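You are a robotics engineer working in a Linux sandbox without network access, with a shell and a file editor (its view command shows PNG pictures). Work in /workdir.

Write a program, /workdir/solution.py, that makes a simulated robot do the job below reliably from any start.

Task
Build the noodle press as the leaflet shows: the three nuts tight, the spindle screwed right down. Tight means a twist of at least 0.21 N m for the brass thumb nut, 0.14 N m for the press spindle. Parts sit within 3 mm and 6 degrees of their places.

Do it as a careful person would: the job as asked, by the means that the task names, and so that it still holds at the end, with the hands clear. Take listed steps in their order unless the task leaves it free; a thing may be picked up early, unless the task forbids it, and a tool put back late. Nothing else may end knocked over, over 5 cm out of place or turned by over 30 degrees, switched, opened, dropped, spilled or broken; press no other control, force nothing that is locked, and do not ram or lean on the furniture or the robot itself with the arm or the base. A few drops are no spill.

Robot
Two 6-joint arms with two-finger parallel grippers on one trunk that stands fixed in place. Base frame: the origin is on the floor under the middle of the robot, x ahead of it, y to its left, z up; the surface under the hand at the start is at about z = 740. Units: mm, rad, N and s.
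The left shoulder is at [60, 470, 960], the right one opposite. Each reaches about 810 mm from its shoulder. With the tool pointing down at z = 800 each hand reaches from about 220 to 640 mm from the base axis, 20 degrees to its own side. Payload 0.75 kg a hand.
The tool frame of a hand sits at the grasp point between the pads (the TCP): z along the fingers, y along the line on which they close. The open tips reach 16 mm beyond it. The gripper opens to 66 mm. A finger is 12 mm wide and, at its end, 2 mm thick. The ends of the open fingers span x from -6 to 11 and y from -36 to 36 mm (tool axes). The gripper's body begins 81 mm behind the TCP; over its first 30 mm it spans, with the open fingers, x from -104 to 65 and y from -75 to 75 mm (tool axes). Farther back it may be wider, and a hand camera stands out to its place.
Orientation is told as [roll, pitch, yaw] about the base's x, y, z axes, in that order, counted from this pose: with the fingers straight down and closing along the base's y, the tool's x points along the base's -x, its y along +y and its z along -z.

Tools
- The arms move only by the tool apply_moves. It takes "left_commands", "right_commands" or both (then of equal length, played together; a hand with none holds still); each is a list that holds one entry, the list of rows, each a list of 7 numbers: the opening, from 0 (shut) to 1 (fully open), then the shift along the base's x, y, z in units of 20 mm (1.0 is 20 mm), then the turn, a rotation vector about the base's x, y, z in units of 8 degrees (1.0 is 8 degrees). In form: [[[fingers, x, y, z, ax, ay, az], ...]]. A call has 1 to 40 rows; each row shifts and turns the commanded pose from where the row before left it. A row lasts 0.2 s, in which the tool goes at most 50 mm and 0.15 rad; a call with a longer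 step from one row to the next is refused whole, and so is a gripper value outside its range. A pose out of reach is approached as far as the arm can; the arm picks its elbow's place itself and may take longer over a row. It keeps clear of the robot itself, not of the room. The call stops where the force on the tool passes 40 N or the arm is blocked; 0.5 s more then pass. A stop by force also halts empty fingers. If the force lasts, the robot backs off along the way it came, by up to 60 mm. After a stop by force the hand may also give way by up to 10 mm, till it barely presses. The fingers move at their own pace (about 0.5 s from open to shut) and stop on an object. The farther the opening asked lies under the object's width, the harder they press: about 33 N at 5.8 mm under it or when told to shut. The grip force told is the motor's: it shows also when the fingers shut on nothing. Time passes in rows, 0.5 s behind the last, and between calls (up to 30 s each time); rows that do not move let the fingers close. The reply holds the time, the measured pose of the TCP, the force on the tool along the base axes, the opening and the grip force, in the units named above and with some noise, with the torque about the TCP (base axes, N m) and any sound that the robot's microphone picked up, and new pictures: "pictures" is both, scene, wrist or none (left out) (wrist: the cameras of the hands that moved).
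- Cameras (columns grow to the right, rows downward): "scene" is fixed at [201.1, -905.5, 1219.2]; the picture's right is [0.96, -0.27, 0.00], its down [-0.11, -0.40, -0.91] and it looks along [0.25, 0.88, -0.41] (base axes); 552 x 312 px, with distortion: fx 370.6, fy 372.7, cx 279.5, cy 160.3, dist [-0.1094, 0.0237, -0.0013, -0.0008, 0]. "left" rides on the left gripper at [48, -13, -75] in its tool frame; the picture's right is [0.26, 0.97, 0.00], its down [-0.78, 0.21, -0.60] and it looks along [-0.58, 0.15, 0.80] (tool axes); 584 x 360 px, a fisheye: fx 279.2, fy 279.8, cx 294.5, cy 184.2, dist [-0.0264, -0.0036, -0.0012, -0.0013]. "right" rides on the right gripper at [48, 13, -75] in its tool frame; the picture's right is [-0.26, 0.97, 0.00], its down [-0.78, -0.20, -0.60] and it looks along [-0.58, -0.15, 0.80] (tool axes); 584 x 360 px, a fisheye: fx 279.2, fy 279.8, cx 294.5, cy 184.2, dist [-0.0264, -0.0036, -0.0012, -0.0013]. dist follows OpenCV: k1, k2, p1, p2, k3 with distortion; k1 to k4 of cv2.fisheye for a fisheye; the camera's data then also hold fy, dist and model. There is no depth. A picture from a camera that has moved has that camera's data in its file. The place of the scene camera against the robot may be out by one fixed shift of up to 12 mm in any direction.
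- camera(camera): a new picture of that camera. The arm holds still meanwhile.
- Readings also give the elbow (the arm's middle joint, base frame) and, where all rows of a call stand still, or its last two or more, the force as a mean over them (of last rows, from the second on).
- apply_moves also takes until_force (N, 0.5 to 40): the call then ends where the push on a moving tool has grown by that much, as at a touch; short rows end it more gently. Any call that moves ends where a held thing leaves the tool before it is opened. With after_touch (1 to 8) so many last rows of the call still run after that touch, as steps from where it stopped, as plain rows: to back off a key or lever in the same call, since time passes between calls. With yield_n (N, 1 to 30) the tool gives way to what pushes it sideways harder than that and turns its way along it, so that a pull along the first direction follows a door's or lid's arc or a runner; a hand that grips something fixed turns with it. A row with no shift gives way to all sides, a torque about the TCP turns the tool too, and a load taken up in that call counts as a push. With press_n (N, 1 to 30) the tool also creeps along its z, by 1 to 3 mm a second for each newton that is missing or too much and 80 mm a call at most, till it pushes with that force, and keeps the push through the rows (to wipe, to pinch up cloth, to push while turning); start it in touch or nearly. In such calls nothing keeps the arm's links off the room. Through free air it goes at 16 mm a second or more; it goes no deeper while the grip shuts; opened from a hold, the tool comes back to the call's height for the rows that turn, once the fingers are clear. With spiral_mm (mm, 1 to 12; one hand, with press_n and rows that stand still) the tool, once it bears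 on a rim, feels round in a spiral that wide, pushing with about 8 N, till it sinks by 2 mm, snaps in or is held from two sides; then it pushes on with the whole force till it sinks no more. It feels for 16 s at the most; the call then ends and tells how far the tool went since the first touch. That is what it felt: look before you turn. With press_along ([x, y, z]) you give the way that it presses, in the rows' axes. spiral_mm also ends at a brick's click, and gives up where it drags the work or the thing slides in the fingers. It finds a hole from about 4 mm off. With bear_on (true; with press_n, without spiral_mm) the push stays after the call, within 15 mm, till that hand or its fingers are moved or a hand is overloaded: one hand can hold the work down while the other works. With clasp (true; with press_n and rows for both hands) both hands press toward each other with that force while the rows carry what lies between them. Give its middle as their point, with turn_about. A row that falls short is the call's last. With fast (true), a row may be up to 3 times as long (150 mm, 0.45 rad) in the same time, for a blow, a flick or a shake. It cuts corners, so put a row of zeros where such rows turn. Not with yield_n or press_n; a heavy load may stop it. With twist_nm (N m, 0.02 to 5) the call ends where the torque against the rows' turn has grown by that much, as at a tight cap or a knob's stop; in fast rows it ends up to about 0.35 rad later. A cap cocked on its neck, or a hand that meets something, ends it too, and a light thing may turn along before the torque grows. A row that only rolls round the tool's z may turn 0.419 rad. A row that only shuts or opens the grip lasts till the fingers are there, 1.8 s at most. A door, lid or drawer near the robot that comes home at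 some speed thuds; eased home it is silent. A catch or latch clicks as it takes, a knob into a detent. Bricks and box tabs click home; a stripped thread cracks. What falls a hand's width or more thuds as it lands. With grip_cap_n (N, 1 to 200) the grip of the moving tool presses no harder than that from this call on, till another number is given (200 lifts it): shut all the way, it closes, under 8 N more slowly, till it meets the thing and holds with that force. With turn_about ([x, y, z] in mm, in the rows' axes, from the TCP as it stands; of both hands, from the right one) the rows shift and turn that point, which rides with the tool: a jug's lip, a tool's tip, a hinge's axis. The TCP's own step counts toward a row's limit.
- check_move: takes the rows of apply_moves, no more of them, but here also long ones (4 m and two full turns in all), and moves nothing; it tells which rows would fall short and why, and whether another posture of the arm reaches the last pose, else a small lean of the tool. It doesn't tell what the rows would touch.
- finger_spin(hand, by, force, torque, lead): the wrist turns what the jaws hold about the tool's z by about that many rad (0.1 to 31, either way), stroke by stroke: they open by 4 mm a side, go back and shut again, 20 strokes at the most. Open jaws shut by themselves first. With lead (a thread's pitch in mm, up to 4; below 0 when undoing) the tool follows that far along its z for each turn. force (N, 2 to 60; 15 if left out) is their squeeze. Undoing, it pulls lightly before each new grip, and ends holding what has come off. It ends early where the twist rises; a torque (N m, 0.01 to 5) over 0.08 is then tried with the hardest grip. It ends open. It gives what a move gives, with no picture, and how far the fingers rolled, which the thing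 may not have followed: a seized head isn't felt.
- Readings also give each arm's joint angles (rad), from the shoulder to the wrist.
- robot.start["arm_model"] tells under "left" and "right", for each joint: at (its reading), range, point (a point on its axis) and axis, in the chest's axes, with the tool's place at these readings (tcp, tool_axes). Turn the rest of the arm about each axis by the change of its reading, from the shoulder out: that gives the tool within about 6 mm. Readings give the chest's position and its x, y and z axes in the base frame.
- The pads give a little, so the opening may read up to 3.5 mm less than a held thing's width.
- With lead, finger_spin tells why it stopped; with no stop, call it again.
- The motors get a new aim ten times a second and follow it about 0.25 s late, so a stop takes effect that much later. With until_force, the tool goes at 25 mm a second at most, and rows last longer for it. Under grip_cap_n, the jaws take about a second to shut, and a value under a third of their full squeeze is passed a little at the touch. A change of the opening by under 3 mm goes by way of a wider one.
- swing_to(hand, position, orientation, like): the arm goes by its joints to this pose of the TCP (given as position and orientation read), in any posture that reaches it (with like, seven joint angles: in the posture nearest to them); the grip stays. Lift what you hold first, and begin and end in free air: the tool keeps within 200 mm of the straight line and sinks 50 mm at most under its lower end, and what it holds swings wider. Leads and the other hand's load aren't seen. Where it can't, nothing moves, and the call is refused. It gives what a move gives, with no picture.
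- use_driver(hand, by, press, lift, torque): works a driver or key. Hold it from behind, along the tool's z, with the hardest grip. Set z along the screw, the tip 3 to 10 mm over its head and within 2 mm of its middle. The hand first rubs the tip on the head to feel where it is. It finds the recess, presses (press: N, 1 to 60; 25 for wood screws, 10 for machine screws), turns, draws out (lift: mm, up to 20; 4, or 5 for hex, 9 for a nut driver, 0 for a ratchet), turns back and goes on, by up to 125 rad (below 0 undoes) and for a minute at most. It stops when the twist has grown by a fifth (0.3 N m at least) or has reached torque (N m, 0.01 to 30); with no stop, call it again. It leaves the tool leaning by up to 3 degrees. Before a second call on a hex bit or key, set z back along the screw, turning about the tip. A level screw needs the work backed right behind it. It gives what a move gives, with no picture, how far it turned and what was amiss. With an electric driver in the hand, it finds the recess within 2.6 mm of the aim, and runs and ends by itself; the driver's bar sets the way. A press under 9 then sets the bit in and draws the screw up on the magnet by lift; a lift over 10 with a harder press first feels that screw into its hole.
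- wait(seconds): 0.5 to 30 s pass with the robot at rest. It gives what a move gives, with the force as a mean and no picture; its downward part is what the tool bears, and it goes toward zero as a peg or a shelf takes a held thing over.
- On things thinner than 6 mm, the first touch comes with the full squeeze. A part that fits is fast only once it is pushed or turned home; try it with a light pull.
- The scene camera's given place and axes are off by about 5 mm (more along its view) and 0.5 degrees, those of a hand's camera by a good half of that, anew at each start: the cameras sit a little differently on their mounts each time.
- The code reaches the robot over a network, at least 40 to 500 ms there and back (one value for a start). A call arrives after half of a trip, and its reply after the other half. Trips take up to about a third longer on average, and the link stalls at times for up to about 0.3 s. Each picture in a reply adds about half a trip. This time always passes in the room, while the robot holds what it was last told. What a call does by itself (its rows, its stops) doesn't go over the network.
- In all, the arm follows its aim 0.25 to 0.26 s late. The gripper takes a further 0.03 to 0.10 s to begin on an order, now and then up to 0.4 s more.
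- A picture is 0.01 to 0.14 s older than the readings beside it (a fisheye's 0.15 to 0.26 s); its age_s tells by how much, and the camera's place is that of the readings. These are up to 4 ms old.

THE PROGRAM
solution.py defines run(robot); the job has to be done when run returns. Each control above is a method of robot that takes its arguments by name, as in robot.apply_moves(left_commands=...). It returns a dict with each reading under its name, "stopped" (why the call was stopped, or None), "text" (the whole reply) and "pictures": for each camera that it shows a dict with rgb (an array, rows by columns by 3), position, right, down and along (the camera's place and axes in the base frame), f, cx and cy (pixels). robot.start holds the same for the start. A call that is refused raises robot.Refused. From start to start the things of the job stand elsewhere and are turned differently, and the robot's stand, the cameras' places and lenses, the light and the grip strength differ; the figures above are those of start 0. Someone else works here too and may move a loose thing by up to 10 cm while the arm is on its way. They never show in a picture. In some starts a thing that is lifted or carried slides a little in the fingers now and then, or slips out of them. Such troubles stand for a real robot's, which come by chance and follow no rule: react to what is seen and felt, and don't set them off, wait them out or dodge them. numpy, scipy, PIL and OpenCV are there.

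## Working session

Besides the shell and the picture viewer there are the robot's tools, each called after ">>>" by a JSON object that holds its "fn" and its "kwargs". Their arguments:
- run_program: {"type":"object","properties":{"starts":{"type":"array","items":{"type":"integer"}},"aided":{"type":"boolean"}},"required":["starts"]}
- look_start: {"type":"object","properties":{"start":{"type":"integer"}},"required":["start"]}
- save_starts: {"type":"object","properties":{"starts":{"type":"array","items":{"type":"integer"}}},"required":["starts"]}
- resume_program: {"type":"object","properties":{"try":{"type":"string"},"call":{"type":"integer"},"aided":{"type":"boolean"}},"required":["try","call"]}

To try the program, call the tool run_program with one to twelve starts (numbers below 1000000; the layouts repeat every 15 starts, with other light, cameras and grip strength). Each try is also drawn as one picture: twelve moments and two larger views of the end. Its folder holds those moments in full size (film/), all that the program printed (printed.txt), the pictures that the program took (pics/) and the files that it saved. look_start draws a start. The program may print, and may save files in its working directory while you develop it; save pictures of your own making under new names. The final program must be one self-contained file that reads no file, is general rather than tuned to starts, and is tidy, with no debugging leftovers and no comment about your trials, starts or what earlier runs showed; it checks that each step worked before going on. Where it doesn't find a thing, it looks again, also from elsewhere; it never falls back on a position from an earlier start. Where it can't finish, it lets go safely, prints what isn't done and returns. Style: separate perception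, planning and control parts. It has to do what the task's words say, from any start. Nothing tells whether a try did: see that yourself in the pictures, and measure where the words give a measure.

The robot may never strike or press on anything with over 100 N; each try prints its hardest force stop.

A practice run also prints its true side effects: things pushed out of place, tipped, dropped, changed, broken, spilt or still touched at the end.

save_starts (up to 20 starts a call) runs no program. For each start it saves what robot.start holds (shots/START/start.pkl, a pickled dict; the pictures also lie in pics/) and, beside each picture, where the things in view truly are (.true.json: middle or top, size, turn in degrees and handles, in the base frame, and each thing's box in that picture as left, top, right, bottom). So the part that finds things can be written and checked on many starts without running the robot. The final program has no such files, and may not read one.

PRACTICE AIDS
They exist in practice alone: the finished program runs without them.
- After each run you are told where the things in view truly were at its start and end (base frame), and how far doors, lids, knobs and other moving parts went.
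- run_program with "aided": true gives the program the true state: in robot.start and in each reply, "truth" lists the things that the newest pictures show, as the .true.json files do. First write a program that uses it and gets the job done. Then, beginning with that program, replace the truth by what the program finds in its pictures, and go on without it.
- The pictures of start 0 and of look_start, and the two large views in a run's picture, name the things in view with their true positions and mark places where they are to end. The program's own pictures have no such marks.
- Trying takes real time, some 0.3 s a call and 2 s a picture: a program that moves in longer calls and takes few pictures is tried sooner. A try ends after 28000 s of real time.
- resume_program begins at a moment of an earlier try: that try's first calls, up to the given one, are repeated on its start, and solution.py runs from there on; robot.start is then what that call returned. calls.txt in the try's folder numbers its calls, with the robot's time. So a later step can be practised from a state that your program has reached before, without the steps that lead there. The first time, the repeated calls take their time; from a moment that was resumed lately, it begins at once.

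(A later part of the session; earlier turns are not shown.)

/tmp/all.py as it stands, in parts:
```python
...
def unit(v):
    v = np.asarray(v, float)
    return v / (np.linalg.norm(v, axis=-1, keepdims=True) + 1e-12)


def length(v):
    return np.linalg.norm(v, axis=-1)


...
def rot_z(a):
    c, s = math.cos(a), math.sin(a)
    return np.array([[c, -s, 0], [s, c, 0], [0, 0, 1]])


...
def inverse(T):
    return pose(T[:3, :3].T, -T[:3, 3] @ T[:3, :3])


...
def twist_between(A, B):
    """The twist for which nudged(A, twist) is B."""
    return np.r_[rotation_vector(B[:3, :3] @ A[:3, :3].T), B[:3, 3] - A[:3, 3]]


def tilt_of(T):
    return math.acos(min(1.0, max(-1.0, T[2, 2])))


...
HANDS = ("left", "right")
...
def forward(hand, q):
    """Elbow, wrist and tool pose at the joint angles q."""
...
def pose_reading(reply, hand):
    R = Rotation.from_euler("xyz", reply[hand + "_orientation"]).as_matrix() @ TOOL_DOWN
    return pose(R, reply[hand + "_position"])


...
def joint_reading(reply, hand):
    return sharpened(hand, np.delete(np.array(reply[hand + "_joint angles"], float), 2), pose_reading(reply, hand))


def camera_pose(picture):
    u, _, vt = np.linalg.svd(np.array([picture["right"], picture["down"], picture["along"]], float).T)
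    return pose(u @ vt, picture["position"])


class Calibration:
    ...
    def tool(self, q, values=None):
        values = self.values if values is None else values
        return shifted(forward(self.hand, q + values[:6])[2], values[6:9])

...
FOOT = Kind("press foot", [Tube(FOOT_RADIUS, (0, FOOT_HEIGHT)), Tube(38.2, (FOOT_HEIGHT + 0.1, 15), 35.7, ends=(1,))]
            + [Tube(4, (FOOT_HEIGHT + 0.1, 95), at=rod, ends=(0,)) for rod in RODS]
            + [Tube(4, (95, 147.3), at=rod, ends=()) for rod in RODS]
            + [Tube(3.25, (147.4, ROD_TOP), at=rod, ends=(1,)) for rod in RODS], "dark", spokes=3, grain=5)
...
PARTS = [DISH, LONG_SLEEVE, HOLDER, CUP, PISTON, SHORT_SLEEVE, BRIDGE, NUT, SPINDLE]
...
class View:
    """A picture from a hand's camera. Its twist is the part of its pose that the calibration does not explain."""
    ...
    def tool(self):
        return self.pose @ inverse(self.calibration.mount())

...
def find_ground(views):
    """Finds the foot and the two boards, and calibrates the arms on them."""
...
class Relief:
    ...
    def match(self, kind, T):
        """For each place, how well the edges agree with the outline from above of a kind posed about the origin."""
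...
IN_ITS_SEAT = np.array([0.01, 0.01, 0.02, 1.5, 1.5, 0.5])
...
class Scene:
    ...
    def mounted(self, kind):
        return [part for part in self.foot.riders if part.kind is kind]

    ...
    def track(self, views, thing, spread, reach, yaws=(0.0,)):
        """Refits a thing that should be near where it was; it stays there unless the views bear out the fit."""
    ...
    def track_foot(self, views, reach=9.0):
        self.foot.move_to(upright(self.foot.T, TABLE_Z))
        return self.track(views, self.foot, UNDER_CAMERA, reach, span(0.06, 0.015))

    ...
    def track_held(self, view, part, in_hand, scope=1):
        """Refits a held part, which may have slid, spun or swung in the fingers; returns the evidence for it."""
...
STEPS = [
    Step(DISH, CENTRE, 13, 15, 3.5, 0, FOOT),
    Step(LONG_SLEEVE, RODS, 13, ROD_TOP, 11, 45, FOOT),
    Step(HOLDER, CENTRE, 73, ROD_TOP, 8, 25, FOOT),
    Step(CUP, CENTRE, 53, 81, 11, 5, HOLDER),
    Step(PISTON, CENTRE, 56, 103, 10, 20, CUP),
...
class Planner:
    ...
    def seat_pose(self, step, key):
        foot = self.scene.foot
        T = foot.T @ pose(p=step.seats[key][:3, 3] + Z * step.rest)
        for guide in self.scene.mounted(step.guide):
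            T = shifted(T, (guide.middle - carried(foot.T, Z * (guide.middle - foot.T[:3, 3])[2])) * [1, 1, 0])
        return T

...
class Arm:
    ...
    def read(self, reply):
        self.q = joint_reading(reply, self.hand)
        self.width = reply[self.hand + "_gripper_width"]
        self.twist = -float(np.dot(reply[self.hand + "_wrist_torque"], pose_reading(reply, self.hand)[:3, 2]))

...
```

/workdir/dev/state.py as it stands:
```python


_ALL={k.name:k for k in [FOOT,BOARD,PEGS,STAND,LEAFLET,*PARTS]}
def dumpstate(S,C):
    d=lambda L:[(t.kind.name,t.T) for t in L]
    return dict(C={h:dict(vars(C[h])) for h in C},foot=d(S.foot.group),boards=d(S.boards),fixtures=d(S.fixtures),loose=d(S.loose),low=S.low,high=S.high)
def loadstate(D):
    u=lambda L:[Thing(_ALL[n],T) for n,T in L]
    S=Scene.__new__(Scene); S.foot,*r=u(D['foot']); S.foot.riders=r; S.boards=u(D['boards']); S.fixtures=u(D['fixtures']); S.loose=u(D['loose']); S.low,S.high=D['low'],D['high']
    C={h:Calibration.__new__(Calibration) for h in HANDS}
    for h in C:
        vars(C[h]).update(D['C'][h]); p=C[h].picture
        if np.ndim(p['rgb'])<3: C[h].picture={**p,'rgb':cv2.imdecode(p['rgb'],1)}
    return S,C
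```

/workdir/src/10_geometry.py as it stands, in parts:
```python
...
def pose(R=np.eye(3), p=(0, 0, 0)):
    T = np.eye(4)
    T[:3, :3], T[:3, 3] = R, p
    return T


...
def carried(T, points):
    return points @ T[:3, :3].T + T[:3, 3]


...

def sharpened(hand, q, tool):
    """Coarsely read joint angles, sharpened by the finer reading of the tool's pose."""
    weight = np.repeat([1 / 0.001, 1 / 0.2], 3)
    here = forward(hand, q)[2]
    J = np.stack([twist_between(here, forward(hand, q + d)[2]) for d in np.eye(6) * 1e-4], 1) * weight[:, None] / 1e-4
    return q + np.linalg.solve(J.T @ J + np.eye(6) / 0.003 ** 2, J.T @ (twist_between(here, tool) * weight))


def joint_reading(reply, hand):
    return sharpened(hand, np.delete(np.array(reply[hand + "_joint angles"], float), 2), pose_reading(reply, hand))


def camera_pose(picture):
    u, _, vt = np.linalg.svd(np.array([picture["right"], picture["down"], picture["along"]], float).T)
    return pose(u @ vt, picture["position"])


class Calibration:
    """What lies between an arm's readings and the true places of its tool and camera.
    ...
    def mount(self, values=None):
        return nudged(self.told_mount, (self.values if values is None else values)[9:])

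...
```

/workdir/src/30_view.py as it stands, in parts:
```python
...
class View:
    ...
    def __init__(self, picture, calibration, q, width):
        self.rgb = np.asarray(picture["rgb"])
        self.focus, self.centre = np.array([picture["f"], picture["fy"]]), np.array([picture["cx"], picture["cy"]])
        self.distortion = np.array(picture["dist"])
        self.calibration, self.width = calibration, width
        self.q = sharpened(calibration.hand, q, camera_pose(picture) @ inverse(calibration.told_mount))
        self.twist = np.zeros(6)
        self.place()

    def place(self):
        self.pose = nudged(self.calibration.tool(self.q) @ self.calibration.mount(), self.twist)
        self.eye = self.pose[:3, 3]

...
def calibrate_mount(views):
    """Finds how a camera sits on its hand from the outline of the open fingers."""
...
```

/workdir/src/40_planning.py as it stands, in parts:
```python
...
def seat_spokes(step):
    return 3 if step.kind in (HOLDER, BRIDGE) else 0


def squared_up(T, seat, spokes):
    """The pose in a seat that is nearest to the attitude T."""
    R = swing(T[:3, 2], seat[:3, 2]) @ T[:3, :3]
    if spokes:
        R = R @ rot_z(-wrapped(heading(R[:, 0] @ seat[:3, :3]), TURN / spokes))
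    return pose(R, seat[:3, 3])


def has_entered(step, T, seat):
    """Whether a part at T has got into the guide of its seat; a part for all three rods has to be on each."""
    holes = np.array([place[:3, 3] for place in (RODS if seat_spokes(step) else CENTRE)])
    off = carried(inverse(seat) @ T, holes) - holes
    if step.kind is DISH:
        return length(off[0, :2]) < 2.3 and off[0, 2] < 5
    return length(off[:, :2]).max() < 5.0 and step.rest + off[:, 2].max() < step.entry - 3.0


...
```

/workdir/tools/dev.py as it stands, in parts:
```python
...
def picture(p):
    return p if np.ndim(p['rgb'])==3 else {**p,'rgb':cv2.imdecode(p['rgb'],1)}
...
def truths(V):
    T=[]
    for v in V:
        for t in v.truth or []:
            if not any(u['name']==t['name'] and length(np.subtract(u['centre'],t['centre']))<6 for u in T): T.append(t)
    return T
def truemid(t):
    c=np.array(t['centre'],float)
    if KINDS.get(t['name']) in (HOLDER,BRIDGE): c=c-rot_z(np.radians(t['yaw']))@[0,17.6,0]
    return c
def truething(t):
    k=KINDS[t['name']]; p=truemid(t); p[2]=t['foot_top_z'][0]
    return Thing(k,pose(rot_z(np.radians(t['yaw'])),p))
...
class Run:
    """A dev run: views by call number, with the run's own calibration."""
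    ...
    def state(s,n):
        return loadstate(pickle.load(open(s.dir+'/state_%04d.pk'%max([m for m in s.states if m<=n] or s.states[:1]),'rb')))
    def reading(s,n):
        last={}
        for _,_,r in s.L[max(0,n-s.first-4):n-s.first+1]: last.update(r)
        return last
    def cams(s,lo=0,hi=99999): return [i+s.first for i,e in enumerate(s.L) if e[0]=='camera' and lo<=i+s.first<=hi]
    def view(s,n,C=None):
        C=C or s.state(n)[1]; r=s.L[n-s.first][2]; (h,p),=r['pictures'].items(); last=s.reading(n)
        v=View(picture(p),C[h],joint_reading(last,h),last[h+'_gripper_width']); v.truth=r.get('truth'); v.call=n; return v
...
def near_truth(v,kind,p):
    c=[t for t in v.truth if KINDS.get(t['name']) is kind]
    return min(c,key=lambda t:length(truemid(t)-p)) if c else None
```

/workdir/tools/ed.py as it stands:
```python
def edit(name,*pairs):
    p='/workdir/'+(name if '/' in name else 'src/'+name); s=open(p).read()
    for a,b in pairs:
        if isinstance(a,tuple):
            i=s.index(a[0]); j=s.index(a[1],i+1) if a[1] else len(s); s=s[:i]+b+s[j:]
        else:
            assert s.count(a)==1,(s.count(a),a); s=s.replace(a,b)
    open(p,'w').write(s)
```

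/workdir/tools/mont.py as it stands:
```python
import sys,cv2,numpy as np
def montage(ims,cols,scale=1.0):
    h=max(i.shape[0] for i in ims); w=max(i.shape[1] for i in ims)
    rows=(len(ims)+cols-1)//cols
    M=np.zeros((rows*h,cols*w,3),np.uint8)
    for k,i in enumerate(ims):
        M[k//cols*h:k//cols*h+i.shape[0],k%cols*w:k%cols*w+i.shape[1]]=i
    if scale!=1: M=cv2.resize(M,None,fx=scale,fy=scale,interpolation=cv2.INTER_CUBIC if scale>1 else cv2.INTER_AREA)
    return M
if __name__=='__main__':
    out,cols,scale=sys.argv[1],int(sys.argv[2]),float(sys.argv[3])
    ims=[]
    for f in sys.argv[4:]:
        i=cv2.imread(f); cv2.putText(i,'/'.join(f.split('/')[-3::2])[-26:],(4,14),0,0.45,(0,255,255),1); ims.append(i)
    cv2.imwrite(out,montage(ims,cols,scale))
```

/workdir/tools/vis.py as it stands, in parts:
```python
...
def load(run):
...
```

```bash
cd /workdir; python tools/tr.py 019_start60 863-900 | cut -c1-120; echo;  python tools/tr.py 019_start74 627-660 | cut -c1-120
```

```text
863 1986s track 0.71 foot (364.9,13.2,815.5) t0.1 err(5.9,6.2,1.5) t0
863 1986s seated 0.59 nut (295.2,0.8,891.8) t0.6 err(5.2,5.8,0.8) t0 gap (-0.5,0.6,-0.1)(-0.7,0,0)
863 1986s state, cpu 320
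863 1986s CARRY left nut (529.3,272.1,759.9) t0.0 err(1.3,10.1,2.9) t0 lean 0>0 w28 to (389,79,884) drop 0
865 1993s track 0.53 nut (529.2,272.7,758.6) t0.0 err(1.2,10.7,1.6) t0
868 1999s close True w27.5 miss (-0.4,-0.6,1.1)(0.1,-0.1,-0.2)
869 2005s enter
870 2005s held 0.52 nut (388,79.1,914.2) t0.4 err(4,7.1,1.2) t0 slid (0.4,-0.1,0.1)(0,0.3,0)
870 2005s track 0.67 foot (364.5,12.5,815.3) t0.6 err(5.5,5.5,1.3) t0
870 2005s seat gap (-0.5,-0.6,-22.1)(0.1,-0.6,0) miss (-0.3,0.6,0.3)(0,0,-0.1) w27.5
874 2013s held 0.60 nut (387.8,76.5,897.8) t2.9 err(3.8,7.5,1.8) t3 slid (0.6,0,-0.3)(-0.3,3,0)
874 2013s track 0.68 foot (364.7,12.4,815.3) t0.5 err(5.7,5.4,1.3) t0
874 2013s seat gap (-0.1,1.5,-5.6)(-2.6,-0.3,0) miss (0.4,-0.3,7.8)(-0.3,-0.2,0.1) w27.4
874 2013s wiggle, miss (0.1,-0.7,4.5)(2.7,0.4,0.2)
876 2021s held 0.53 nut (380.7,69,893.9) t0.5 err(4.7,7,1.9) t0 slid (-0.1,0,-0.1)(-0.3,0.5,0)
876 2021s track 0.66 foot (364.7,12.6,815.4) t0.5 err(5.7,5.6,1.4) t0
876 2021s seat gap (7,9.7,-1.7)(0.1,0.1,0) miss (-7,-7.4,5.3)(-0.6,0,-0.6) w27.4
876 2021s wiggle, miss (-7,-8,4.5)(0,-0.1,-0.6)
878 2028s held 0.53 nut (380.3,69.4,894.4) t1.2 err(4.3,7.4,1.4) t2 slid (-0.3,0,0.1)(0.2,-0.3,0)
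878 2028s track 0.66 foot (364.5,12.8,815.8) t0.5 err(5.5,5.8,1.8) t0
878 2028s seat gap (7,9.7,-1.8)(1.3,0.2,0) miss (-7.4,-7.3,5.5)(-0.8,-0.2,-0.6) w27.4
880 2032s held 0.55 nut (387.3,77.8,910.5) t0.4 err(4.3,6.8,1.5) t0 slid (0.1,0,-0.1)(-0.2,0.2,0)
880 2032s track 0.65 foot (364.6,12.7,815.4) t0.5 err(5.6,5.7,1.4) t0
880 2032s seat gap (0.2,0.9,-18.3)(0,-0.2,0) miss (-0.4,0.8,-2.7)(0.3,0.3,0.1) w27.4
884 2040s held 0.59 nut (387.4,76.2,897.7) t0.9 err(4.4,7.2,0.7) t1 slid (0,0,0.1)(0.1,0.1,0)
884 2040s track 0.68 foot (364.6,12.5,815.2) t0.5 err(5.6,5.5,1.2) t0
884 2040s seat gap (-0.1,2.5,-5.7)(0.8,0.3,0) miss (-0.1,-0.7,8.4)(-0.8,-0.5,0.1) w27.4
884 2040s wiggle, miss (0,-0.8,4.5)(-0.7,-0.3,0.1)
886 2047s held 0.59 nut (387.1,73.7,897.9) t0.7 err(4.1,7.7,0.9) t1 slid (0.2,-0.1,-0.1)(0.2,1,0)
886 2047s track 0.66 foot (364.8,12.9,815.4) t0.5 err(5.8,5.9,1.4) t0
886 2047s seat gap (0.4,5.3,-5.6)(0.1,0.2,0) miss (-0.6,-3.5,9.3)(-0.8,-0.7,-0.1) w27.4
886 2047s wiggle, miss (-0.8,-4,4.5)(0.1,-0.2,-0.1)
888 2055s held 0.65 nut (387.9,74.6,898.2) t1.2 err(3.9,7.6,1.2) t1 slid (0.3,0,-0.2)(-0.3,1.1,0)
888 2055s track 0.68 foot (364.7,12.6,815.5) t0.5 err(5.7,5.6,1.5) t0
888 2055s seat gap (-0.4,4.1,-5.9)(-0.1,0.7,0) miss (0.1,-2.8,9.1)(-0.9,-0.6,-0.3) w27.4
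890 2059s held 0.58 nut (387,77.6,912.8) t1.5 err(4,7.6,1.8) t1 slid (-0.1,0,0.1)(-0.1,0,0)
890 2059s track 0.65 foot (364.6,12.6,815.5) t0.5 err(5.6,5.6,1.5) t0
890 2059s seat gap (0.5,0.9,-20.5)(-1.1,0,0) miss (-0.7,-0.1,-0.4)(0.1,0.1,-0.4) w27.4
893 2065s held 0.62 nut (389.3,75.3,898.2) t0.6 err(4.3,7.3,1.2) t1 slid (0,-0.1,0)(0.3,0.3,0)
893 2065s track 0.67 foot (364.8,12.3,815.6) t0.5 err(5.8,5.3,1.6) t0
893 2065s seat gap (-1.6,3.1,-5.8)(0.6,0.2,0) miss (1.2,-0.5,8.3)(-0.6,-0.4,0.3) w27.4
893 2065s wiggle, miss (1.5,-1.2,4.5)(-0.5,-0.1,0.3)
895 2072s held 0.64 nut (389.5,75.1,898.2) t1.2 err(4.5,7.1,1.2) t1 slid (0,0,0)(0,0.3,0)
895 2072s track 0.68 foot (364.6,12.7,815.6) t0.5 err(5.6,5.7,1.6) t0
895 2072s seat gap (-2.1,3.8,-5.8)(0.8,0.7,0) miss (1.8,-1.7,9.3)(-1,-0.8,0.3) w27.4
895 2072s wiggle, miss (2,-2.1,4.5)(-0.7,-0.7,0.3)
897 2079s held 0.61 nut (388.2,74.5,898.3) t0.7 err(4.2,7.5,1.3) t1 slid (0.2,0,-0.1)(0.3,0.9,0)
897 2079s track 0.68 foot (364.7,12.6,815.7) t0.5 err(5.7,5.6,1.7) t0
897 2079s seat gap (-0.5,4.3,-5.8)(0.3,0.3,0) miss (0.6,-2.6,8.9)(-1,-0.8,0.1) w27.4
899 2083s held 0.61 nut (387.2,77.8,911.7) t1.0 err(4.2,6.8,1.7) t1 slid (-0.1,0.1,0.2)(-0.3,-0.2,0)
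899 2083s track 0.65 foot (364.6,12.6,815.6) t0.5 err(5.6,5.6,1.6) t0
899 2083s seat gap (0.2,0.9,-19.3)(-0.7,-0.3,0) miss (-0.4,0.3,-1.7)(0.1,0.1,0.1) w27.4

627 1607s track 0.49 foot (364.3,-85.3,814.8) t0.5 err(3.3,-2.3,0.8) t0
627 1607s track 0.61 nut (446.9,71,758) t0.0 err(2.9,-1,1) t0
627 1607s hint 0.72 bridge (364.3,-85,878.8) t0.2 err(2.2,-1.9,0.8) t0 gap (0.2,0.4,0.8)(0.2,-0.1,0.2)
627 1607s state, cpu 149
627 1607s CARRY left nut (488.7,111.4,759.8) t0.0 err(2.7,0.4,2.8) t0 lean 12>12 w28 to (296,-68,883) drop 0
630 1622s track 0.59 nut (488.7,110.1,758.6) t0.0 err(2.7,-0.9,1.6) t0
633 1628s close True w27.6 miss (-0.5,-0.1,0.8)(-0.2,0.4,-0.1)
634 1634s enter
635 1634s held 0.62 nut (295.8,-68.6,913.9) t0.1 err(1.8,-0.6,1.9) t1 slid (0,0.1,0.4)(-0.3,-0.3,0.1)
635 1634s track 0.71 foot (362.9,-84.8,816.6) t0.8 err(1.9,-1.8,2.6) t0
635 1634s seat gap (-0.4,1.4,-20.3)(-0.4,0.6,0) miss (0.7,0.7,1.4)(0.4,0.5,-0.3) w27.6
641 1647s held 0.62 nut (295,-68.7,898.8) t0.7 err(1,-0.7,2.8) t0 slid (0.2,0,-0.4)(-0.2,0.2,0)
641 1647s track 0.69 foot (362.8,-85.1,816.6) t0.8 err(1.8,-2.1,2.6) t0
641 1647s seat gap (0.4,1.3,-5.1)(0.3,0.5,0) miss (0.3,-0.5,7.2)(-0.4,-0.3,-0.1) w27.3
641 1647s wiggle, miss (0.4,0,4.5)(-0.2,-0.4,-0.1)
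643 1654s held 0.62 nut (294.1,-72.1,898.8) t0.6 err(1.1,-1.1,2.8) t0 slid (0.1,0.1,0.4)(-0.2,1.1,0)
643 1654s track 0.69 foot (362.5,-85.2,816.7) t0.8 err(1.5,-2.2,2.7) t0
643 1654s seat gap (0.9,4.8,-5.2)(0,0.2,0) miss (-0.8,-3,9)(-1.1,-0.3,0.1) w27.6
643 1654s wiggle, miss (-0.3,-3.4,4.5)(0.1,-0.1,0.1)
645 1662s held 0.64 nut (293.1,-70.8,899) t1.3 err(1.1,-0.8,2) t1 slid (0.1,0,-0.1)(0.3,0.5,-0.1)
645 1662s track 0.69 foot (362.6,-84.7,816.7) t0.8 err(1.6,-1.7,2.7) t0
645 1662s seat gap (2,4.1,-5.3)(0.8,0.1,0) miss (-1.1,-2.2,8.7)(-1.1,-0.4,0.2) w27.3
647 1666s held 0.65 nut (293.6,-68.9,915.1) t0.7 err(1.6,-0.9,2.1) t1 slid (0,0.1,0)(-0.3,-0.1,0.1)
647 1666s track 0.69 foot (362.7,-85,816.6) t0.7 err(1.7,-2,2.6) t0
647 1666s seat gap (1.5,1.7,-21.5)(0,0,0) miss (-0.5,-0.2,0.1)(-0.2,0,-0.1) w27.3
653 1678s held 0.63 nut (295.1,-68.4,898.4) t1.0 err(2.1,-1.4,2.4) t1 slid (0.1,-0.1,0)(0.3,0.3,-0.1)
653 1678s track 0.69 foot (363,-84.9,816.8) t0.7 err(2,-1.9,2.8) t0
653 1678s seat gap (0.4,1.3,-4.7)(0.5,0,0) miss (0.2,-0.1,7.2)(-0.5,-0.3,0.1) w27.3
653 1678s wiggle, miss (0.1,-0.2,4.5)(-0.4,0,0.1)
655 1686s held 0.61 nut (294.1,-71.6,899) t1.7 err(1.1,-0.6,2) t2 slid (-0.1,0.1,0.2)(-0.7,-0.3,0.2)
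655 1686s track 0.69 foot (362.6,-84.8,816.8) t0.7 err(1.6,-1.8,2.8) t0
655 1686s seat gap (0.9,4.9,-5.3)(1.3,1.1,0) miss (-0.9,-3,8.9)(-1.2,-0.3,0.1) w27.6
655 1686s wiggle, miss (-0.6,-3.4,4.5)(-1.2,-1.1,0.1)
657 1693s held 0.63 nut (293.8,-70.3,898.9) t1.4 err(1.8,-1.3,1.9) t1 slid (0.1,-0.1,-0.1)(0.5,0.4,-0.1)
657 1693s track 0.69 foot (362.7,-84.9,816.6) t0.7 err(1.7,-1.9,2.6) t0
657 1693s seat gap (1.4,3.4,-5.3)(0.8,-0.1,0) miss (-0.7,-2.2,8.6)(-0.9,-0.4,0) w27.6
659 1697s held 0.64 nut (294.3,-68.2,914.7) t0.8 err(1.3,-1.2,2.7) t1 slid (-0.1,0.1,0.1)(-0.3,-0.1,0.1)
659 1697s track 0.70 foot (362.8,-84.8,816.5) t0.8 err(1.8,-1.8,2.5) t0
659 1697s seat gap (1.2,1.2,-21.1)(-0.1,-0.1,0) miss (-0.2,-0.3,-0.1)(0,0,0.1) w27.6
```

```bash
cd /workdir; cat > /tmp/a.py <<'E'
exec(open('/workdir/tools/dev.py').read())
for name,lo,hi in (('019_start60',863,900),('019_start74',627,660)):
    R=Run(name); S,C=R.state(lo)
    for n in R.cams(lo+1,hi):
        v=R.view(n,C); h=v.calibration.hand; T=C[h].tool(joint_reading(R.reading(n),h)); d=twist_between(T,v.tool)
        nxt=R.L[n-R.first][2]
        print(n,h[0],d[3:].round(2),np.degrees(d[:3]).round(2),v.q.round(2),nxt['pictures'][h].get('age_s'))
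E
OPENBLAS_NUM_THREADS=1 python /tmp/a.py
```

```text
865 l [ 0.29 -0.38 -0.22] [-0.01 -0.05  0.03] [0.42 0.73 1.32 0.02 1.06 0.05] 0.241
870 l [-0.04 -1.23  0.15] [-0.12 -0.02  0.05] [ 0.89  0.59  1.15  0.03  1.37 -0.44] 0.245
874 l [ 0.09 -1.65  0.16] [-0.15 -0.08 -0.02] [ 0.9   0.6   1.19  0.02  1.31 -0.43] 0.252
876 l [-0.1  -1.69 -0.02] [-0.13 -0.01  0.03] [ 0.91  0.57  1.25  0.05  1.22 -0.45] 0.25
878 l [-0.12 -1.59  0.36] [-0.16 -0.01  0.02] [ 0.9   0.56  1.27  0.06  1.2  -0.45] 0.234
880 l [ 0.03 -1.51  0.13] [-0.08 -0.05  0.04] [ 0.88  0.55  1.23  0.05  1.28 -0.45] 0.228
884 l [-0.   -1.51 -0.2 ] [-0.09 -0.03  0.05] [ 0.89  0.55  1.27  0.05  1.21 -0.46] 0.242
886 l [ 0.3  -1.33  0.07] [-0.17 -0.02 -0.  ] [ 0.89  0.56  1.27  0.05  1.21 -0.45] 0.233
888 l [ 0.15 -1.65  0.3 ] [-0.12 -0.07  0.03] [ 0.89  0.54  1.29  0.06  1.18 -0.46] 0.234
890 l [ 0.06 -1.45 -0.01] [-0.1  -0.03  0.06] [ 0.88  0.54  1.25  0.06  1.25 -0.46] 0.231
893 l [ 0.06 -1.76  0.25] [-0.13 -0.08 -0.02] [ 0.88  0.54  1.3   0.07  1.17 -0.47] 0.226
895 l [-0.13 -1.41  0.18] [-0.12 -0.    0.  ] [ 0.88  0.53  1.32  0.07  1.15 -0.46] 0.251
897 l [ 0.01 -1.56  0.49] [-0.14 -0.04  0.02] [ 0.88  0.52  1.33  0.07  1.14 -0.47] 0.249
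899 l [ 0.08 -1.3   0.09] [-0.1  -0.04  0.02] [ 0.88  0.52  1.29  0.07  1.21 -0.47] 0.239
630 l [-0.26 -1.38  0.43] [-0.09 -0.06  0.05] [ 0.7   0.76  1.28  0.03  0.89 -0.17] 0.191
635 l [-0.55 -1.01  0.02] [-0.08 -0.07  0.03] [ 1.17  0.77  0.84 -0.02  1.34 -0.13] 0.195
641 l [-0.87 -1.26  0.22] [-0.14 -0.04 -0.01] [ 1.17  0.76  0.91 -0.01  1.26 -0.14] 0.172
643 l [-0.67 -1.33  0.23] [-0.12 -0.11 -0.03] [ 1.17  0.76  0.91 -0.    1.25 -0.13] 0.195
645 l [-0.82 -0.98  0.05] [-0.06 -0.04  0.04] [ 1.17  0.73  0.97  0.    1.2  -0.13] 0.188
647 l [-0.9  -1.33  0.29] [-0.12 -0.07 -0.01] [ 1.17  0.73  0.91  0.    1.27 -0.14] 0.189
653 l [-0.45 -0.9   0.22] [-0.09 -0.05 -0.04] [ 1.16  0.73  0.97  0.    1.2  -0.14] 0.193
655 l [-0.61 -1.02  0.17] [-0.07 -0.05  0.01] [ 1.17  0.72  0.98  0.    1.18 -0.14] 0.189
657 l [-0.61 -0.98  0.04] [-0.1  -0.03 -0.02] [ 1.16  0.73  0.98  0.01  1.19 -0.14] 0.198
659 l [-0.66 -0.97  0.12] [-0.08 -0.05 -0.03] [ 1.16  0.73  0.92  0.01  1.26 -0.14] 0.199
```

```bash
cd /workdir; cat > /tmp/a.py <<'E'
exec(open('/workdir/tools/dev.py').read())
R=Run('019_start60'); S,C=R.state(863)
print(C['left'].told_mount[:3,3], R.L[0][2]['chest position'], R.L[0][2]['chest axes'])
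for n in R.cams()[::12]:
    (h,p),=R.L[n][2]['pictures'].items()
    if h!='left': continue
    r=R.reading(n); T=pose_reading(r,h); M=inverse(T)@camera_pose(p); d=twist_between(C[h].told_mount,M)
    q=np.delete(np.array(r[h+'_joint angles'],float),2); e=twist_between(T,forward(h,q)[2]); e2=twist_between(T,forward(h,joint_reading(r,h))[2])
    print(n,'mount',d[3:].round(1),np.degrees(d[:3]).round(2),'fk',e[3:].round(1),np.degrees(e[:3]).round(2),'sharp',e2[3:].round(1),q.round(2),r['chest position'],r[h+'_gripper_width'])
E
OPENBLAS_NUM_THREADS=1 python /tmp/a.py
```

```text
[ 49.23 -13.64 -75.28] [0.1, 0.1, 960.0] [[1.0, 0.0, 0.0], [0.0, 1.0, 0.0], [0.0, 0.0, 1.0]]
2 mount [-1.4 -0.3 -0.1] [ 0.   -0.04 -0.04] fk [ 0.2 -0.2 -0.2] [ 0.03 -0.02 -0.03] sharp [ 0. -0. -0.] [-0.2   0.25  1.52 -0.    1.26 -1.4 ] [0.1, 0.1, 960.0] 66.0
20 mount [0.1 2.1 0.1] [-0.09 -0.02 -0.05] fk [ 0.4 -0.3 -0.6] [-0.02  0.01 -0.  ] sharp [ 0. -0. -0.] [0.93 0.46 1.22 0.01 1.01 2.69] [0.1, 0.1, 960.0] 66.0
44 mount [-2.6  0.3 -0.2] [ 0.06 -0.1  -0.02] fk [ 0.2 -0.5  0.4] [ 0.   -0.   -0.02] sharp [ 0.1 -0.   0. ] [ 0.46  0.27  1.42 -0.    1.45 -1.4 ] [0.1, 0.1, 960.0] 66.0
68 mount [-1.1 -0.4  0.1] [-0.07 -0.03  0.05] fk [-0.   0.5 -0.7] [0.06 0.1  0.  ] sharp [ 0.  0. -0.] [-0.28  0.21  1.57 -0.    1.25 -1.4 ] [0.1, 0.1, 960.0] 66.0
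86 mount [0.  2.1 0.2] [-0.12 -0.1  -0.01] fk [ 0.1 -0.6  0.2] [-0.03 -0.03 -0.12] sharp [ 0. -0.  0.] [0.94 0.32 1.44 0.   0.93 2.7 ] [0.1, 0.1, 960.0] 66.0
196 mount [-0.3 -0.5  0.3] [-0.01  0.01 -0.04] fk [ 0.3 -0.2  0. ] [ 0.03  0.01 -0.  ] sharp [ 0. -0.  0.] [ 0.39 -0.24  2.04  0.    1.5   0.  ] [0.1, 0.1, 960.0] 65.8
272 mount [-1.6 -0.4 -0.2] [ 0.03 -0.04  0.02] fk [-0.5 -0.6 -0.1] [ 0.03  0.05 -0.18] sharp [ 0.  -0.1  0. ] [1.14 0.47 1.26 0.   1.18 0.04] [0.1, 0.1, 960.0] 17.4
646 mount [-0.5 -0.6 -0.2] [-0.07  0.01  0.  ] fk [ 0.2 -0.1  0.2] [ 0.13  0.02 -0.09] sharp [ 0.1 -0.   0. ] [ 0.25  0.71  1.4  -0.06  1.19 -0.39] [0.1, 0.1, 960.0] 31.7
682 mount [-1.9  1.4 -0.3] [-0.   -0.06 -0.  ] fk [ 0.6 -0.6 -0.2] [-0.01 -0.09 -0.04] sharp [ 0.  -0.1  0. ] [ 1.11  0.59  1.27 -0.28  1.23 -1.63] [0.1, 0.1, 960.0] 10.6
730 mount [-1.7 -0.5  0. ] [0.05 0.01 0.  ] fk [-0.3 -0.4  0.2] [ 0.07  0.05 -0.18] sharp [ 0.1 -0.1  0.1] [ 1.    0.58  1.05  0.04  1.28 -0.13] [0.1, 0.1, 960.0] 14.9
773 mount [-0.3 -0.2  0.1] [-0.06 -0.01  0.07] fk [0.3 0.3 0. ] [ 0.12 -0.02 -0.11] sharp [ 0.1 -0.   0. ] [0.56 0.88 0.95 0.02 1.28 0.09] [0.1, 0.1, 960.0] 40.0
865 mount [-0.5 -0.4  0.3] [-0.03 -0.02 -0.04] fk [ 0.5 -0.6 -0.5] [ 0.01 -0.03 -0.01] sharp [ 0.1 -0.1 -0. ] [0.42 0.74 1.32 0.02 1.06 0.05] [0.1, 0.1, 960.0] 50.0
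897 mount [-1.8 -0.3 -0.2] [ 0.03 -0.05 -0.04] fk [-0.1 -0.7 -0.4] [ 0.04  0.07 -0.02] sharp [ 0.1 -0.1  0. ] [ 0.88  0.52  1.33  0.07  1.14 -0.47] [-0.1, 0.1, 960.0] 27.4
932 mount [ 0.6  0.6 -0.3] [-0.08  0.02 -0.01] fk [ 0.8 -0.3 -0.2] [ 0.01 -0.    0.06] sharp [ 0.1 -0.1  0. ] [0.82 0.42 1.2  0.02 1.5  1.37] [0.1, 0.1, 960.0] 66.0
963 mount [-1.4 -0.4  0.2] [-0.09  0.02 -0.07] fk [ 0.5 -0.1 -0.1] [ 0.13 -0.02  0.03] sharp [ 0.1 -0.1  0. ] [ 0.89  0.44  1.42  0.03  1.05 -0.1 ] [0.1, 0.1, 960.0] 27.4
995 mount [-0.6 -0.2 -0.2] [ 0.   -0.01 -0.01] fk [ 0.6 -0.7  0.4] [-0.02 -0.07 -0.18] sharp [ 0.1 -0.   0. ] [ 0.43  0.64  1.55 -0.02  0.7   0.16] [0.1, 0.1, 960.0] 27.4
1032 mount [-0.9 -0.1 -0.2] [-0.02  0.03  0.02] fk [ 0.8  0.4 -0.5] [ 0.09  0.02 -0.04] sharp [ 0.1 -0.1  0. ] [ 1.06  0.76  0.92 -0.22  1.09  0.56] [0.1, 0.1, 960.0] 27.5
1065 mount [-1.2 -0.2  0. ] [ 0.02 -0.02 -0.02] fk [-0.5 -0.3 -0.7] [ 0.05  0.09 -0.05] sharp [ 0. -0.  0.] [ 1.06  0.72  1.01 -0.25  1.01  0.58] [0.1, 0.1, 960.0] 27.4
1101 mount [-1.1 -0.1 -0.1] [ 0.1  -0.05 -0.05] fk [ 0.5 -0.1  0.1] [ 0.1  -0.04 -0.04] sharp [ 0.1 -0.   0. ] [ 0.45  0.16  1.55  0.03  1.38 -1.44] [0.1, 0.1, 960.0] 66.0
1141 mount [0.4 1.5 0.5] [-0.14 -0.02 -0.03] fk [ 0.6 -0.2  0.7] [-0.12  0.02  0.02] sharp [ 0.1 -0.1  0. ] [0.89 0.85 0.81 0.3  1.23 2.06] [-0.0, 0.2, 960.0] 27.5
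1323 mount [0.4 0.5 0.4] [-0.09 -0.01  0.06] fk [ 0.1 -0.4 -0.5] [-0.02  0.03 -0.13] sharp [ 0. -0.  0.] [1.   0.74 0.76 0.02 1.59 1.48] [0.1, 0.1, 960.0] 38.4
```

```bash
cd /workdir; cat > /tmp/a.py <<'E'
exec(open('/workdir/tools/dev.py').read())
for name in ('019_start60','019_start74','019_start70'):
  R=Run(name)
  for hand in HANDS:
    A=[];b=[];rot=[];Ts=[];Q=[]
    for n in R.cams():
        (h,p),=R.L[n][2]['pictures'].items()
        if h!=hand: continue
        r=R.reading(n); T=pose_reading(r,h); P=camera_pose(p)
        A.append(np.c_[T[:3,:3],np.eye(3)]); b.append(P[:3,3]-T[:3,3]); Ts.append((T,P)); Q.append(joint_reading(r,h))
    A=np.vstack(A); b=np.concatenate(b); x=np.linalg.lstsq(A,b,rcond=None)[0]; res=(b-A@x).reshape(-1,3)
    x0=np.linalg.lstsq(A[:,:3],b,rcond=None)[0]; res0=(b-A[:,:3]@x0).reshape(-1,3)
    M0=inverse(Ts[0][0])@Ts[0][1]
    d=np.array([twist_between(T@M0,P)[:3] for T,P in Ts])
    print(name,hand,len(res),'fit',x.round(2),'res',res.std(0).round(2),'| tool only',x0.round(2),res0.std(0).round(2),'rot sd',np.degrees(d.std(0)).round(3))
print(R.L[2][2]['pictures']['left'].keys(), {k:v for k,v in R.L[2][2]['pictures']['left'].items() if k!='rgb'})
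E
OPENBLAS_NUM_THREADS=1 python /tmp/a.py
```

```text
019_start60 left 289 fit [ 48.23 -12.76 -74.6   -1.03  -0.83   0.71] res [0.17 0.18 0.16] | tool only [ 48.15 -13.28 -75.32] [0.38 0.39 0.17] rot sd [0.04 0.05 0.04]
019_start60 right 169 fit [ 48.21  12.78 -74.58   0.43   1.02   0.67] res [0.14 0.17 0.17] | tool only [ 47.95  12.62 -75.1 ] [0.3  0.29 0.18] rot sd [0.06 0.06 0.04]
019_start74 left 143 fit [ 48.24 -12.78 -74.66  -1.03  -0.33   0.54] res [0.16 0.18 0.16] | tool only [ 48.25 -13.14 -75.24] [0.35 0.27 0.17] rot sd [0.09 0.07 0.04]
019_start74 right 139 fit [ 48.29  12.78 -74.6    0.61   0.65   0.49] res [0.14 0.18 0.16] | tool only [ 47.96  12.57 -75.05] [0.31 0.32 0.18] rot sd [0.05 0.05 0.04]
019_start70 left 165 fit [ 48.21 -12.74 -74.6    0.62   0.68   0.5 ] res [0.18 0.16 0.15] | tool only [ 48.23 -12.53 -75.07] [0.24 0.23 0.16] rot sd [0.05 0.06 0.04]
019_start70 right 172 fit [ 48.23  12.75 -74.59  -0.17  -0.76   0.49] res [0.17 0.16 0.21] | tool only [ 48.46  12.55 -75.11] [0.25 0.26 0.21] rot sd [0.06 0.06 0.04]
dict_keys(['position', 'right', 'down', 'along', 'f', 'cx', 'cy', 'fy', 'dist', 'model', 'age_s', 'rgb']) {'position': array([ 463.6,  600.3, 1053.2]), 'right': array([0.8 , 0.59, 0.1 ]), 'down': array([ 0.41, -0.66,  0.63]), 'along': array([ 0.43, -0.46, -0.77]), 'f': 279.2, 'cx': 294.5, 'cy': 184.2, 'fy': 279.8, 'dist': array([-0.03, -0.  , -0.  , -0.  ]), 'model': 'fisheye', 'age_s': 0.155}
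```

```bash
cd /workdir; cat > /tmp/e.py <<'E'
exec(open('/workdir/tools/ed.py').read())
edit('30_view.py',("""        self.calibration, self.width = calibration, width
        self.q = sharpened(calibration.hand, q, camera_pose(picture) @ inverse(calibration.told_mount))
""","""        self.calibration, self.q, self.width = calibration, q, width
"""))
edit('10_geometry.py',(("def sharpened(","def camera_pose"),'''def joint_reading(reply, hand):
    """The coarsely read joint angles, sharpened by the finer reading of the tool's pose."""
    q, weight = np.delete(np.array(reply[hand + "_joint angles"], float), 2), np.repeat([1 / 0.001, 1 / 0.2], 3)
    here = forward(hand, q)[2]
    J = np.stack([twist_between(here, forward(hand, q + d)[2]) for d in np.eye(6) * 1e-4], 1) * weight[:, None] / 1e-4
    return q + np.linalg.solve(J.T @ J + np.eye(6) / 0.003 ** 2, J.T @ (twist_between(here, pose_reading(reply, hand)) * weight))


'''))
edit('40_planning.py',("    off = carried(inverse(seat) @ T, holes) - holes","    off = carried(inverse(squared_up(T, seat, seat_spokes(step))) @ T, holes) - holes"))
E
python /tmp/e.py; cat > tools/recal.py <<'E'
"""recal.py RUN...: calibrates anew from a run's first tour; keeps the result in /tmp/cal_RUN.pk"""
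exec(open('/workdir/tools/dev.py').read())
for name in sys.argv[1:]:
    R=Run(name); C={h:Calibration(h,R.L[0][2]) for h in HANDS}; V=[R.view(n,C) for n in R.cams()[:18]]
    for h in HANDS: calibrate_mount([v for v in V if v.calibration.hand==h])
    for v in V: v.place()
    foot,boards=find_ground(V); t=[t for t in truths(V) if 'foot' in t['name']][0]
    tw=np.array([v.twist for v in V])
    print(name,'foot err',(foot.middle-t['centre']).round(1),'twist sd',np.degrees(tw[:,:3].std(0)).round(2),tw[:,3:].std(0).round(2),'mount',[C[h].mount()[:3,3].round(1) for h in HANDS],'shift',[C[h].values[6:9].round(1) for h in HANDS])
    pickle.dump({h:(C[h].values,C[h].expected,C[h].spread) for h in C},open('/tmp/cal_%s.pk'%name,'wb'))
E
export OPENBLAS_NUM_THREADS=1; (python tools/recal.py 019_start{60,61,62,63,64,65} > /tmp/r1 &  python tools/recal.py 019_start{67,68,69,70,73,74} >/tmp/r2; wait); cat /tmp/r1 /tmp/r2; for s in 60 61 62 63 64 65 67 68 69 70 73 74; do grep -m1 "known press foot" runs/019_start$s/trace.txt; done
```

```text
019_start60 foot err [5.2 7.7 0.6] twist sd [0.08 0.06 0.06] [0.61 0.62 0.48] mount [array([ 48. , -11.6, -71. ]), array([ 46. ,  13.6, -71.8])] shift [array([ 2.7,  2.9, -0.2]), array([-3.1, -3.5,  1.1])]
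019_start61 foot err [0.1 3.6 0.6] twist sd [0.08 0.12 0.08] [0.54 0.59 0.46] mount [array([ 50.6, -12.2, -74.7]), array([ 48.2,  12. , -79.2])] shift [array([0.5, 3.8, 0.6]), array([-0.2, -4.1, -0.5])]
019_start62 foot err [ 2.  -1.2  0.7] twist sd [0.07 0.07 0.07] [0.59 0.57 0.61] mount [array([ 47.6, -15.1, -76.4]), array([ 45.7,  11. , -74. ])] shift [array([2.8, 2.1, 3.7]), array([-3. , -1.8, -0.2])]
019_start63 foot err [1.5 5.5 0.7] twist sd [0.14 0.1  0.1 ] [0.52 0.53 0.77] mount [array([ 48.6, -13.1, -75.3]), array([ 52.1,  12. , -78.9])] shift [array([-1.5,  1.8,  1.4]), array([ 1.6, -2.3,  0.7])]
019_start64 foot err [-0.8  1.   0.7] twist sd [0.13 0.14 0.08] [0.65 0.79 0.9 ] mount [array([ 45.5, -13.6, -77.7]), array([ 41.6,  15.2, -70. ])] shift [array([-4.3,  4.1,  1.9]), array([ 4.9, -4. ,  2.2])]
019_start65 foot err [-2.1 -0.3  0.7] twist sd [0.12 0.06 0.09] [0.62 0.61 0.48] mount [array([ 47.8, -13.8, -81.2]), array([ 46.2,  12.1, -68.9])] shift [array([-1.2,  1. ,  0.1]), array([ 1.8, -0.9,  1.9])]
019_start67 foot err [-3.  -3.4  0.6] twist sd [0.09 0.1  0.09] [0.47 0.68 0.34] mount [array([ 48.3, -12.2, -77.9]), array([ 46.4,  12.3, -71.8])] shift [array([0.2, 3.6, 0.2]), array([ 0.8, -3.2,  2.2])]
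019_start68 foot err [-2.8 -1.6  0.6] twist sd [0.08 0.09 0.07] [0.61 0.75 0.73] mount [array([ 43.9, -12.4, -73. ]), array([ 48. ,  13.7, -73. ])] shift [array([-0.9,  4.6,  1.9]), array([ 2. , -4.3,  1. ])]
019_start69 foot err [ 1.  -3.   0.6] twist sd [0.07 0.08 0.09] [0.52 0.58 0.47] mount [array([ 45.8, -13.8, -78.7]), array([ 48.9,  10.7, -73.7])] shift [array([ 1. , -0.2, -1.5]), array([-1.2,  0.7,  1.1])]
019_start70 foot err [2.6 1.2 0.6] twist sd [0.06 0.09 0.07] [0.53 0.73 0.38] mount [array([ 47.7, -15.3, -72.7]), array([ 48.6,  13.8, -77.7])] shift [array([-1.3,  1.6,  0.5]), array([ 1. , -1.6,  0.6])]
019_start73 foot err [5.3 1.7 0.6] twist sd [0.13 0.09 0.1 ] [0.51 0.58 0.54] mount [array([ 51.5, -12.7, -80.2]), array([ 47.9,  13.3, -77. ])] shift [array([-5.5,  1.4, -0.6]), array([ 4.9, -1.7,  1.4])]
019_start74 foot err [ 2.7 -1.3  0.6] twist sd [0.14 0.09 0.08] [0.53 0.62 0.48] mount [array([ 48.5, -11.4, -79.5]), array([ 45. ,  13. , -77.3])] shift [array([ 2. ,  3.6, -0.8]), array([-2. , -3.2,  1.1])]
  27   44.9    known press foot (480.8,12.6,814.6) t0.0 err(5.8,7.6,0.6) t0
  27   40.2    known press foot (465.6,3.3,814.6) t0.0 err(0.6,3.3,0.6) t0
  27   46.3    known press foot (417.2,-51.2,814.7) t0.0 err(2.2,-1.2,0.7) t0
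  27   46.6    known press foot (477.0,-8.5,814.7) t0.0 err(2.0,5.5,0.7) t0
  27   41.5    known press foot (463.8,1.2,814.7) t0.0 err(-1.2,1.2,0.7) t0
  27   44.6    known press foot (455.1,-188.2,814.7) t0.0 err(-1.9,-0.2,0.7) t0
  27   42.3    known press foot (494.2,-60.6,814.6) t0.0 err(-2.8,-3.6,0.6) t0
  27   40.3    known press foot (411.6,-51.7,814.6) t0.0 err(-3.4,-1.7,0.6) t0
  27   41.6    known press foot (465.2,-103.1,814.6) t0.0 err(0.2,-3.1,0.6) t0
  27   42.8    known press foot (467.3,1.2,814.6) t0.0 err(2.3,1.2,0.6) t0
  27   41.0    known press foot (489.8,-102.2,814.6) t0.0 err(4.8,1.8,0.6) t0
  27   44.2    known press foot (496.2,-100.4,814.6) t0.0 err(3.2,-1.4,0.6) t0
```

```bash
cd /workdir; cat > tools/reltest.py <<'E'
"""reltest.py [make] : bias of the held part against its seat, from hover looks"""
exec(open('/workdir/tools/dev.py').read())
import re
NAMES={k.name:k for k in PARTS}
def make(names,out):
    cases=[]
    for name in names:
        R=Run(name); cal=pickle.load(open('/tmp/cal_%s.pk'%name,'rb')) if os.path.exists('/tmp/cal_%s.pk'%name) else None
        L=open(R.dir+'/trace.txt').read().split('\n'); ep=None; cnt=0
        for i,l in enumerate(L):
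            m=re.match(r' *(\d+) +\S+ CARRY (\w+) (.*?) \(.* to \((.*?)\)',l)
            if m: ep=int(m[1]); kind=NAMES[m[3]]; cnt=0; to=np.array(eval(m[4]),float)
            m=re.match(r' *(\d+) +\S+ +seat gap \((.*?)\)',l)
            if m and cnt<3:
                step=[s for s in STEPS if s.kind is kind][0]; gap=eval(m[2]); h=step.rest-gap[2]
                if not step.entry+4<h<step.entry+30: continue
                n=int(m[1]); hl=[x for x in L[i-4:i] if ' held ' in x][-1]; mid=np.array(eval(re.search(r'\((.*?)\)',hl)[1]))
                r=R.L[n-R.first][2]; (hand,p),=r['pictures'].items(); last=R.reading(n); cnt+=1
                cases.append(dict(run=name,ep=ep,n=n,kind=kind.name,hand=hand,pic=p,q=joint_reading(last,hand),w=last[hand+'_gripper_width'],truth=r['truth'],mid=mid,to=to,state=pickle.load(open(R.dir+'/state_%04d.pk'%ep,'rb')),cal=cal))
    for c in cases:
        for h in HANDS: c['state']['C'][h]['picture']={**c['state']['C'][h]['picture'],'rgb':np.zeros((2,2,3),np.uint8)}
    pickle.dump(cases,open(out,'wb')); print(len(cases))
def setup(c):
    S,C=loadstate(c['state'])
    if c['cal']:
        for h in C: C[h].values=c['cal'][h][0]
    v=View(picture(c['pic']),C[c['hand']],c['q'],c['w']); v.truth=c['truth']; v.call=c['n']; kind=NAMES[c['kind']]
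    step=[s for s in STEPS if s.kind is kind][0]; P=Planner(S,C)
    key=min(range(len(step.seats)),key=lambda k:length(P.seat_pose(step,k)[:2,3]-c['to'][:2]))
    part=min([p for p in S.loose if p.kind is kind],key=lambda p:0)
    t=near_truth(v,kind,c['mid']); R=rot_z(np.radians(t['yaw'])) if kind.spokes else np.eye(3)
    part.T=pose(R,c['mid']-kind.middle)
    return S,C,P,v,part,step,key,t
def bias(S,P,v,part,step,key,t):
    f=near_truth(v,FOOT,S.foot.middle)
    if f is None: return None
    seat=P.seat_pose(step,key); est=(carried(inverse(seat),part.middle)*[1,1,0])@seat[:3,:3].T
    F=truething(f).T; spots=[carried(F,s[:3,3]) for s in step.seats]; true=truemid(t)-min(spots,key=lambda s:length((s-truemid(t))[:2]))
    return (est-true)*[1,1,0]
def standard(S,P,v,part,step,key):
    a=S.track_held(v,part,inverse(v.tool)@part.T); b=S.track_foot([v])
    for g in S.mounted(step.guide): S.track([v],g,IN_ITS_SEAT,2.0)
    return a,b
def evaluate(fit,cases,show=True):
    E=collections.defaultdict(list)
    for c in cases:
        S,C,P,v,part,step,key,t=setup(c); sc=fit(S,P,v,part,step,key); b=bias(S,P,v,part,step,key,t)
        if b is None: continue
        look=unit((part.middle-v.eye)*[1,1,0]); E[c['run'][-2:],c['ep'],c['kind']].append([b@look,np.cross(look,b)[2],*sc,np.degrees(tilt_of(S.foot.T)),np.degrees(np.arccos(-v.tool[2,2]))])
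    K=collections.defaultdict(list)
    for k,e in E.items():
        m=np.mean(e,0); K[k[2]].append(m)
        if show: print(*k,len(e),m.round(2))
    for k,m in K.items():
        m=np.array(m); print('%-20s n%d mean %s sd %s rms %.2f max %.1f'%(k,len(m),m[:,:2].mean(0).round(2),m[:,:2].std(0).round(2),np.sqrt((m[:,:2]**2).sum(1).mean()),length(m[:,:2]).max()))
    return E
if sys.argv[1:2]==['make']: make(sys.argv[3:],sys.argv[2])
E
export OPENBLAS_NUM_THREADS=1; python tools/reltest.py make /tmp/rel.pk 019_start{60,61,62,63,64,65,67,68,69,70,73,74}; cat > /tmp/a.py <<'E'
exec(open('/workdir/tools/reltest.py').read())
cases=pickle.load(open('/tmp/rel.pk','rb')); t0=time.time()
E=evaluate(standard,cases,False); print(time.time()-t0)
for k,e in E.items():
    m=np.mean(e,0)
    if 'nut' in k[2] or length(m[:2])>1.8: print(*k,len(e),m.round(2))
E
python /tmp/a.py
```

```text
279Traceback (most recent call last):
  File "/tmp/a.py", line 3, in <module>
    E=evaluate(standard,cases,False); print(time.time()-t0)
  File "<string>", line 47, in evaluate
  File "<string>", line 31, in setup
TypeError: 'NoneType' object is not subscriptable
```

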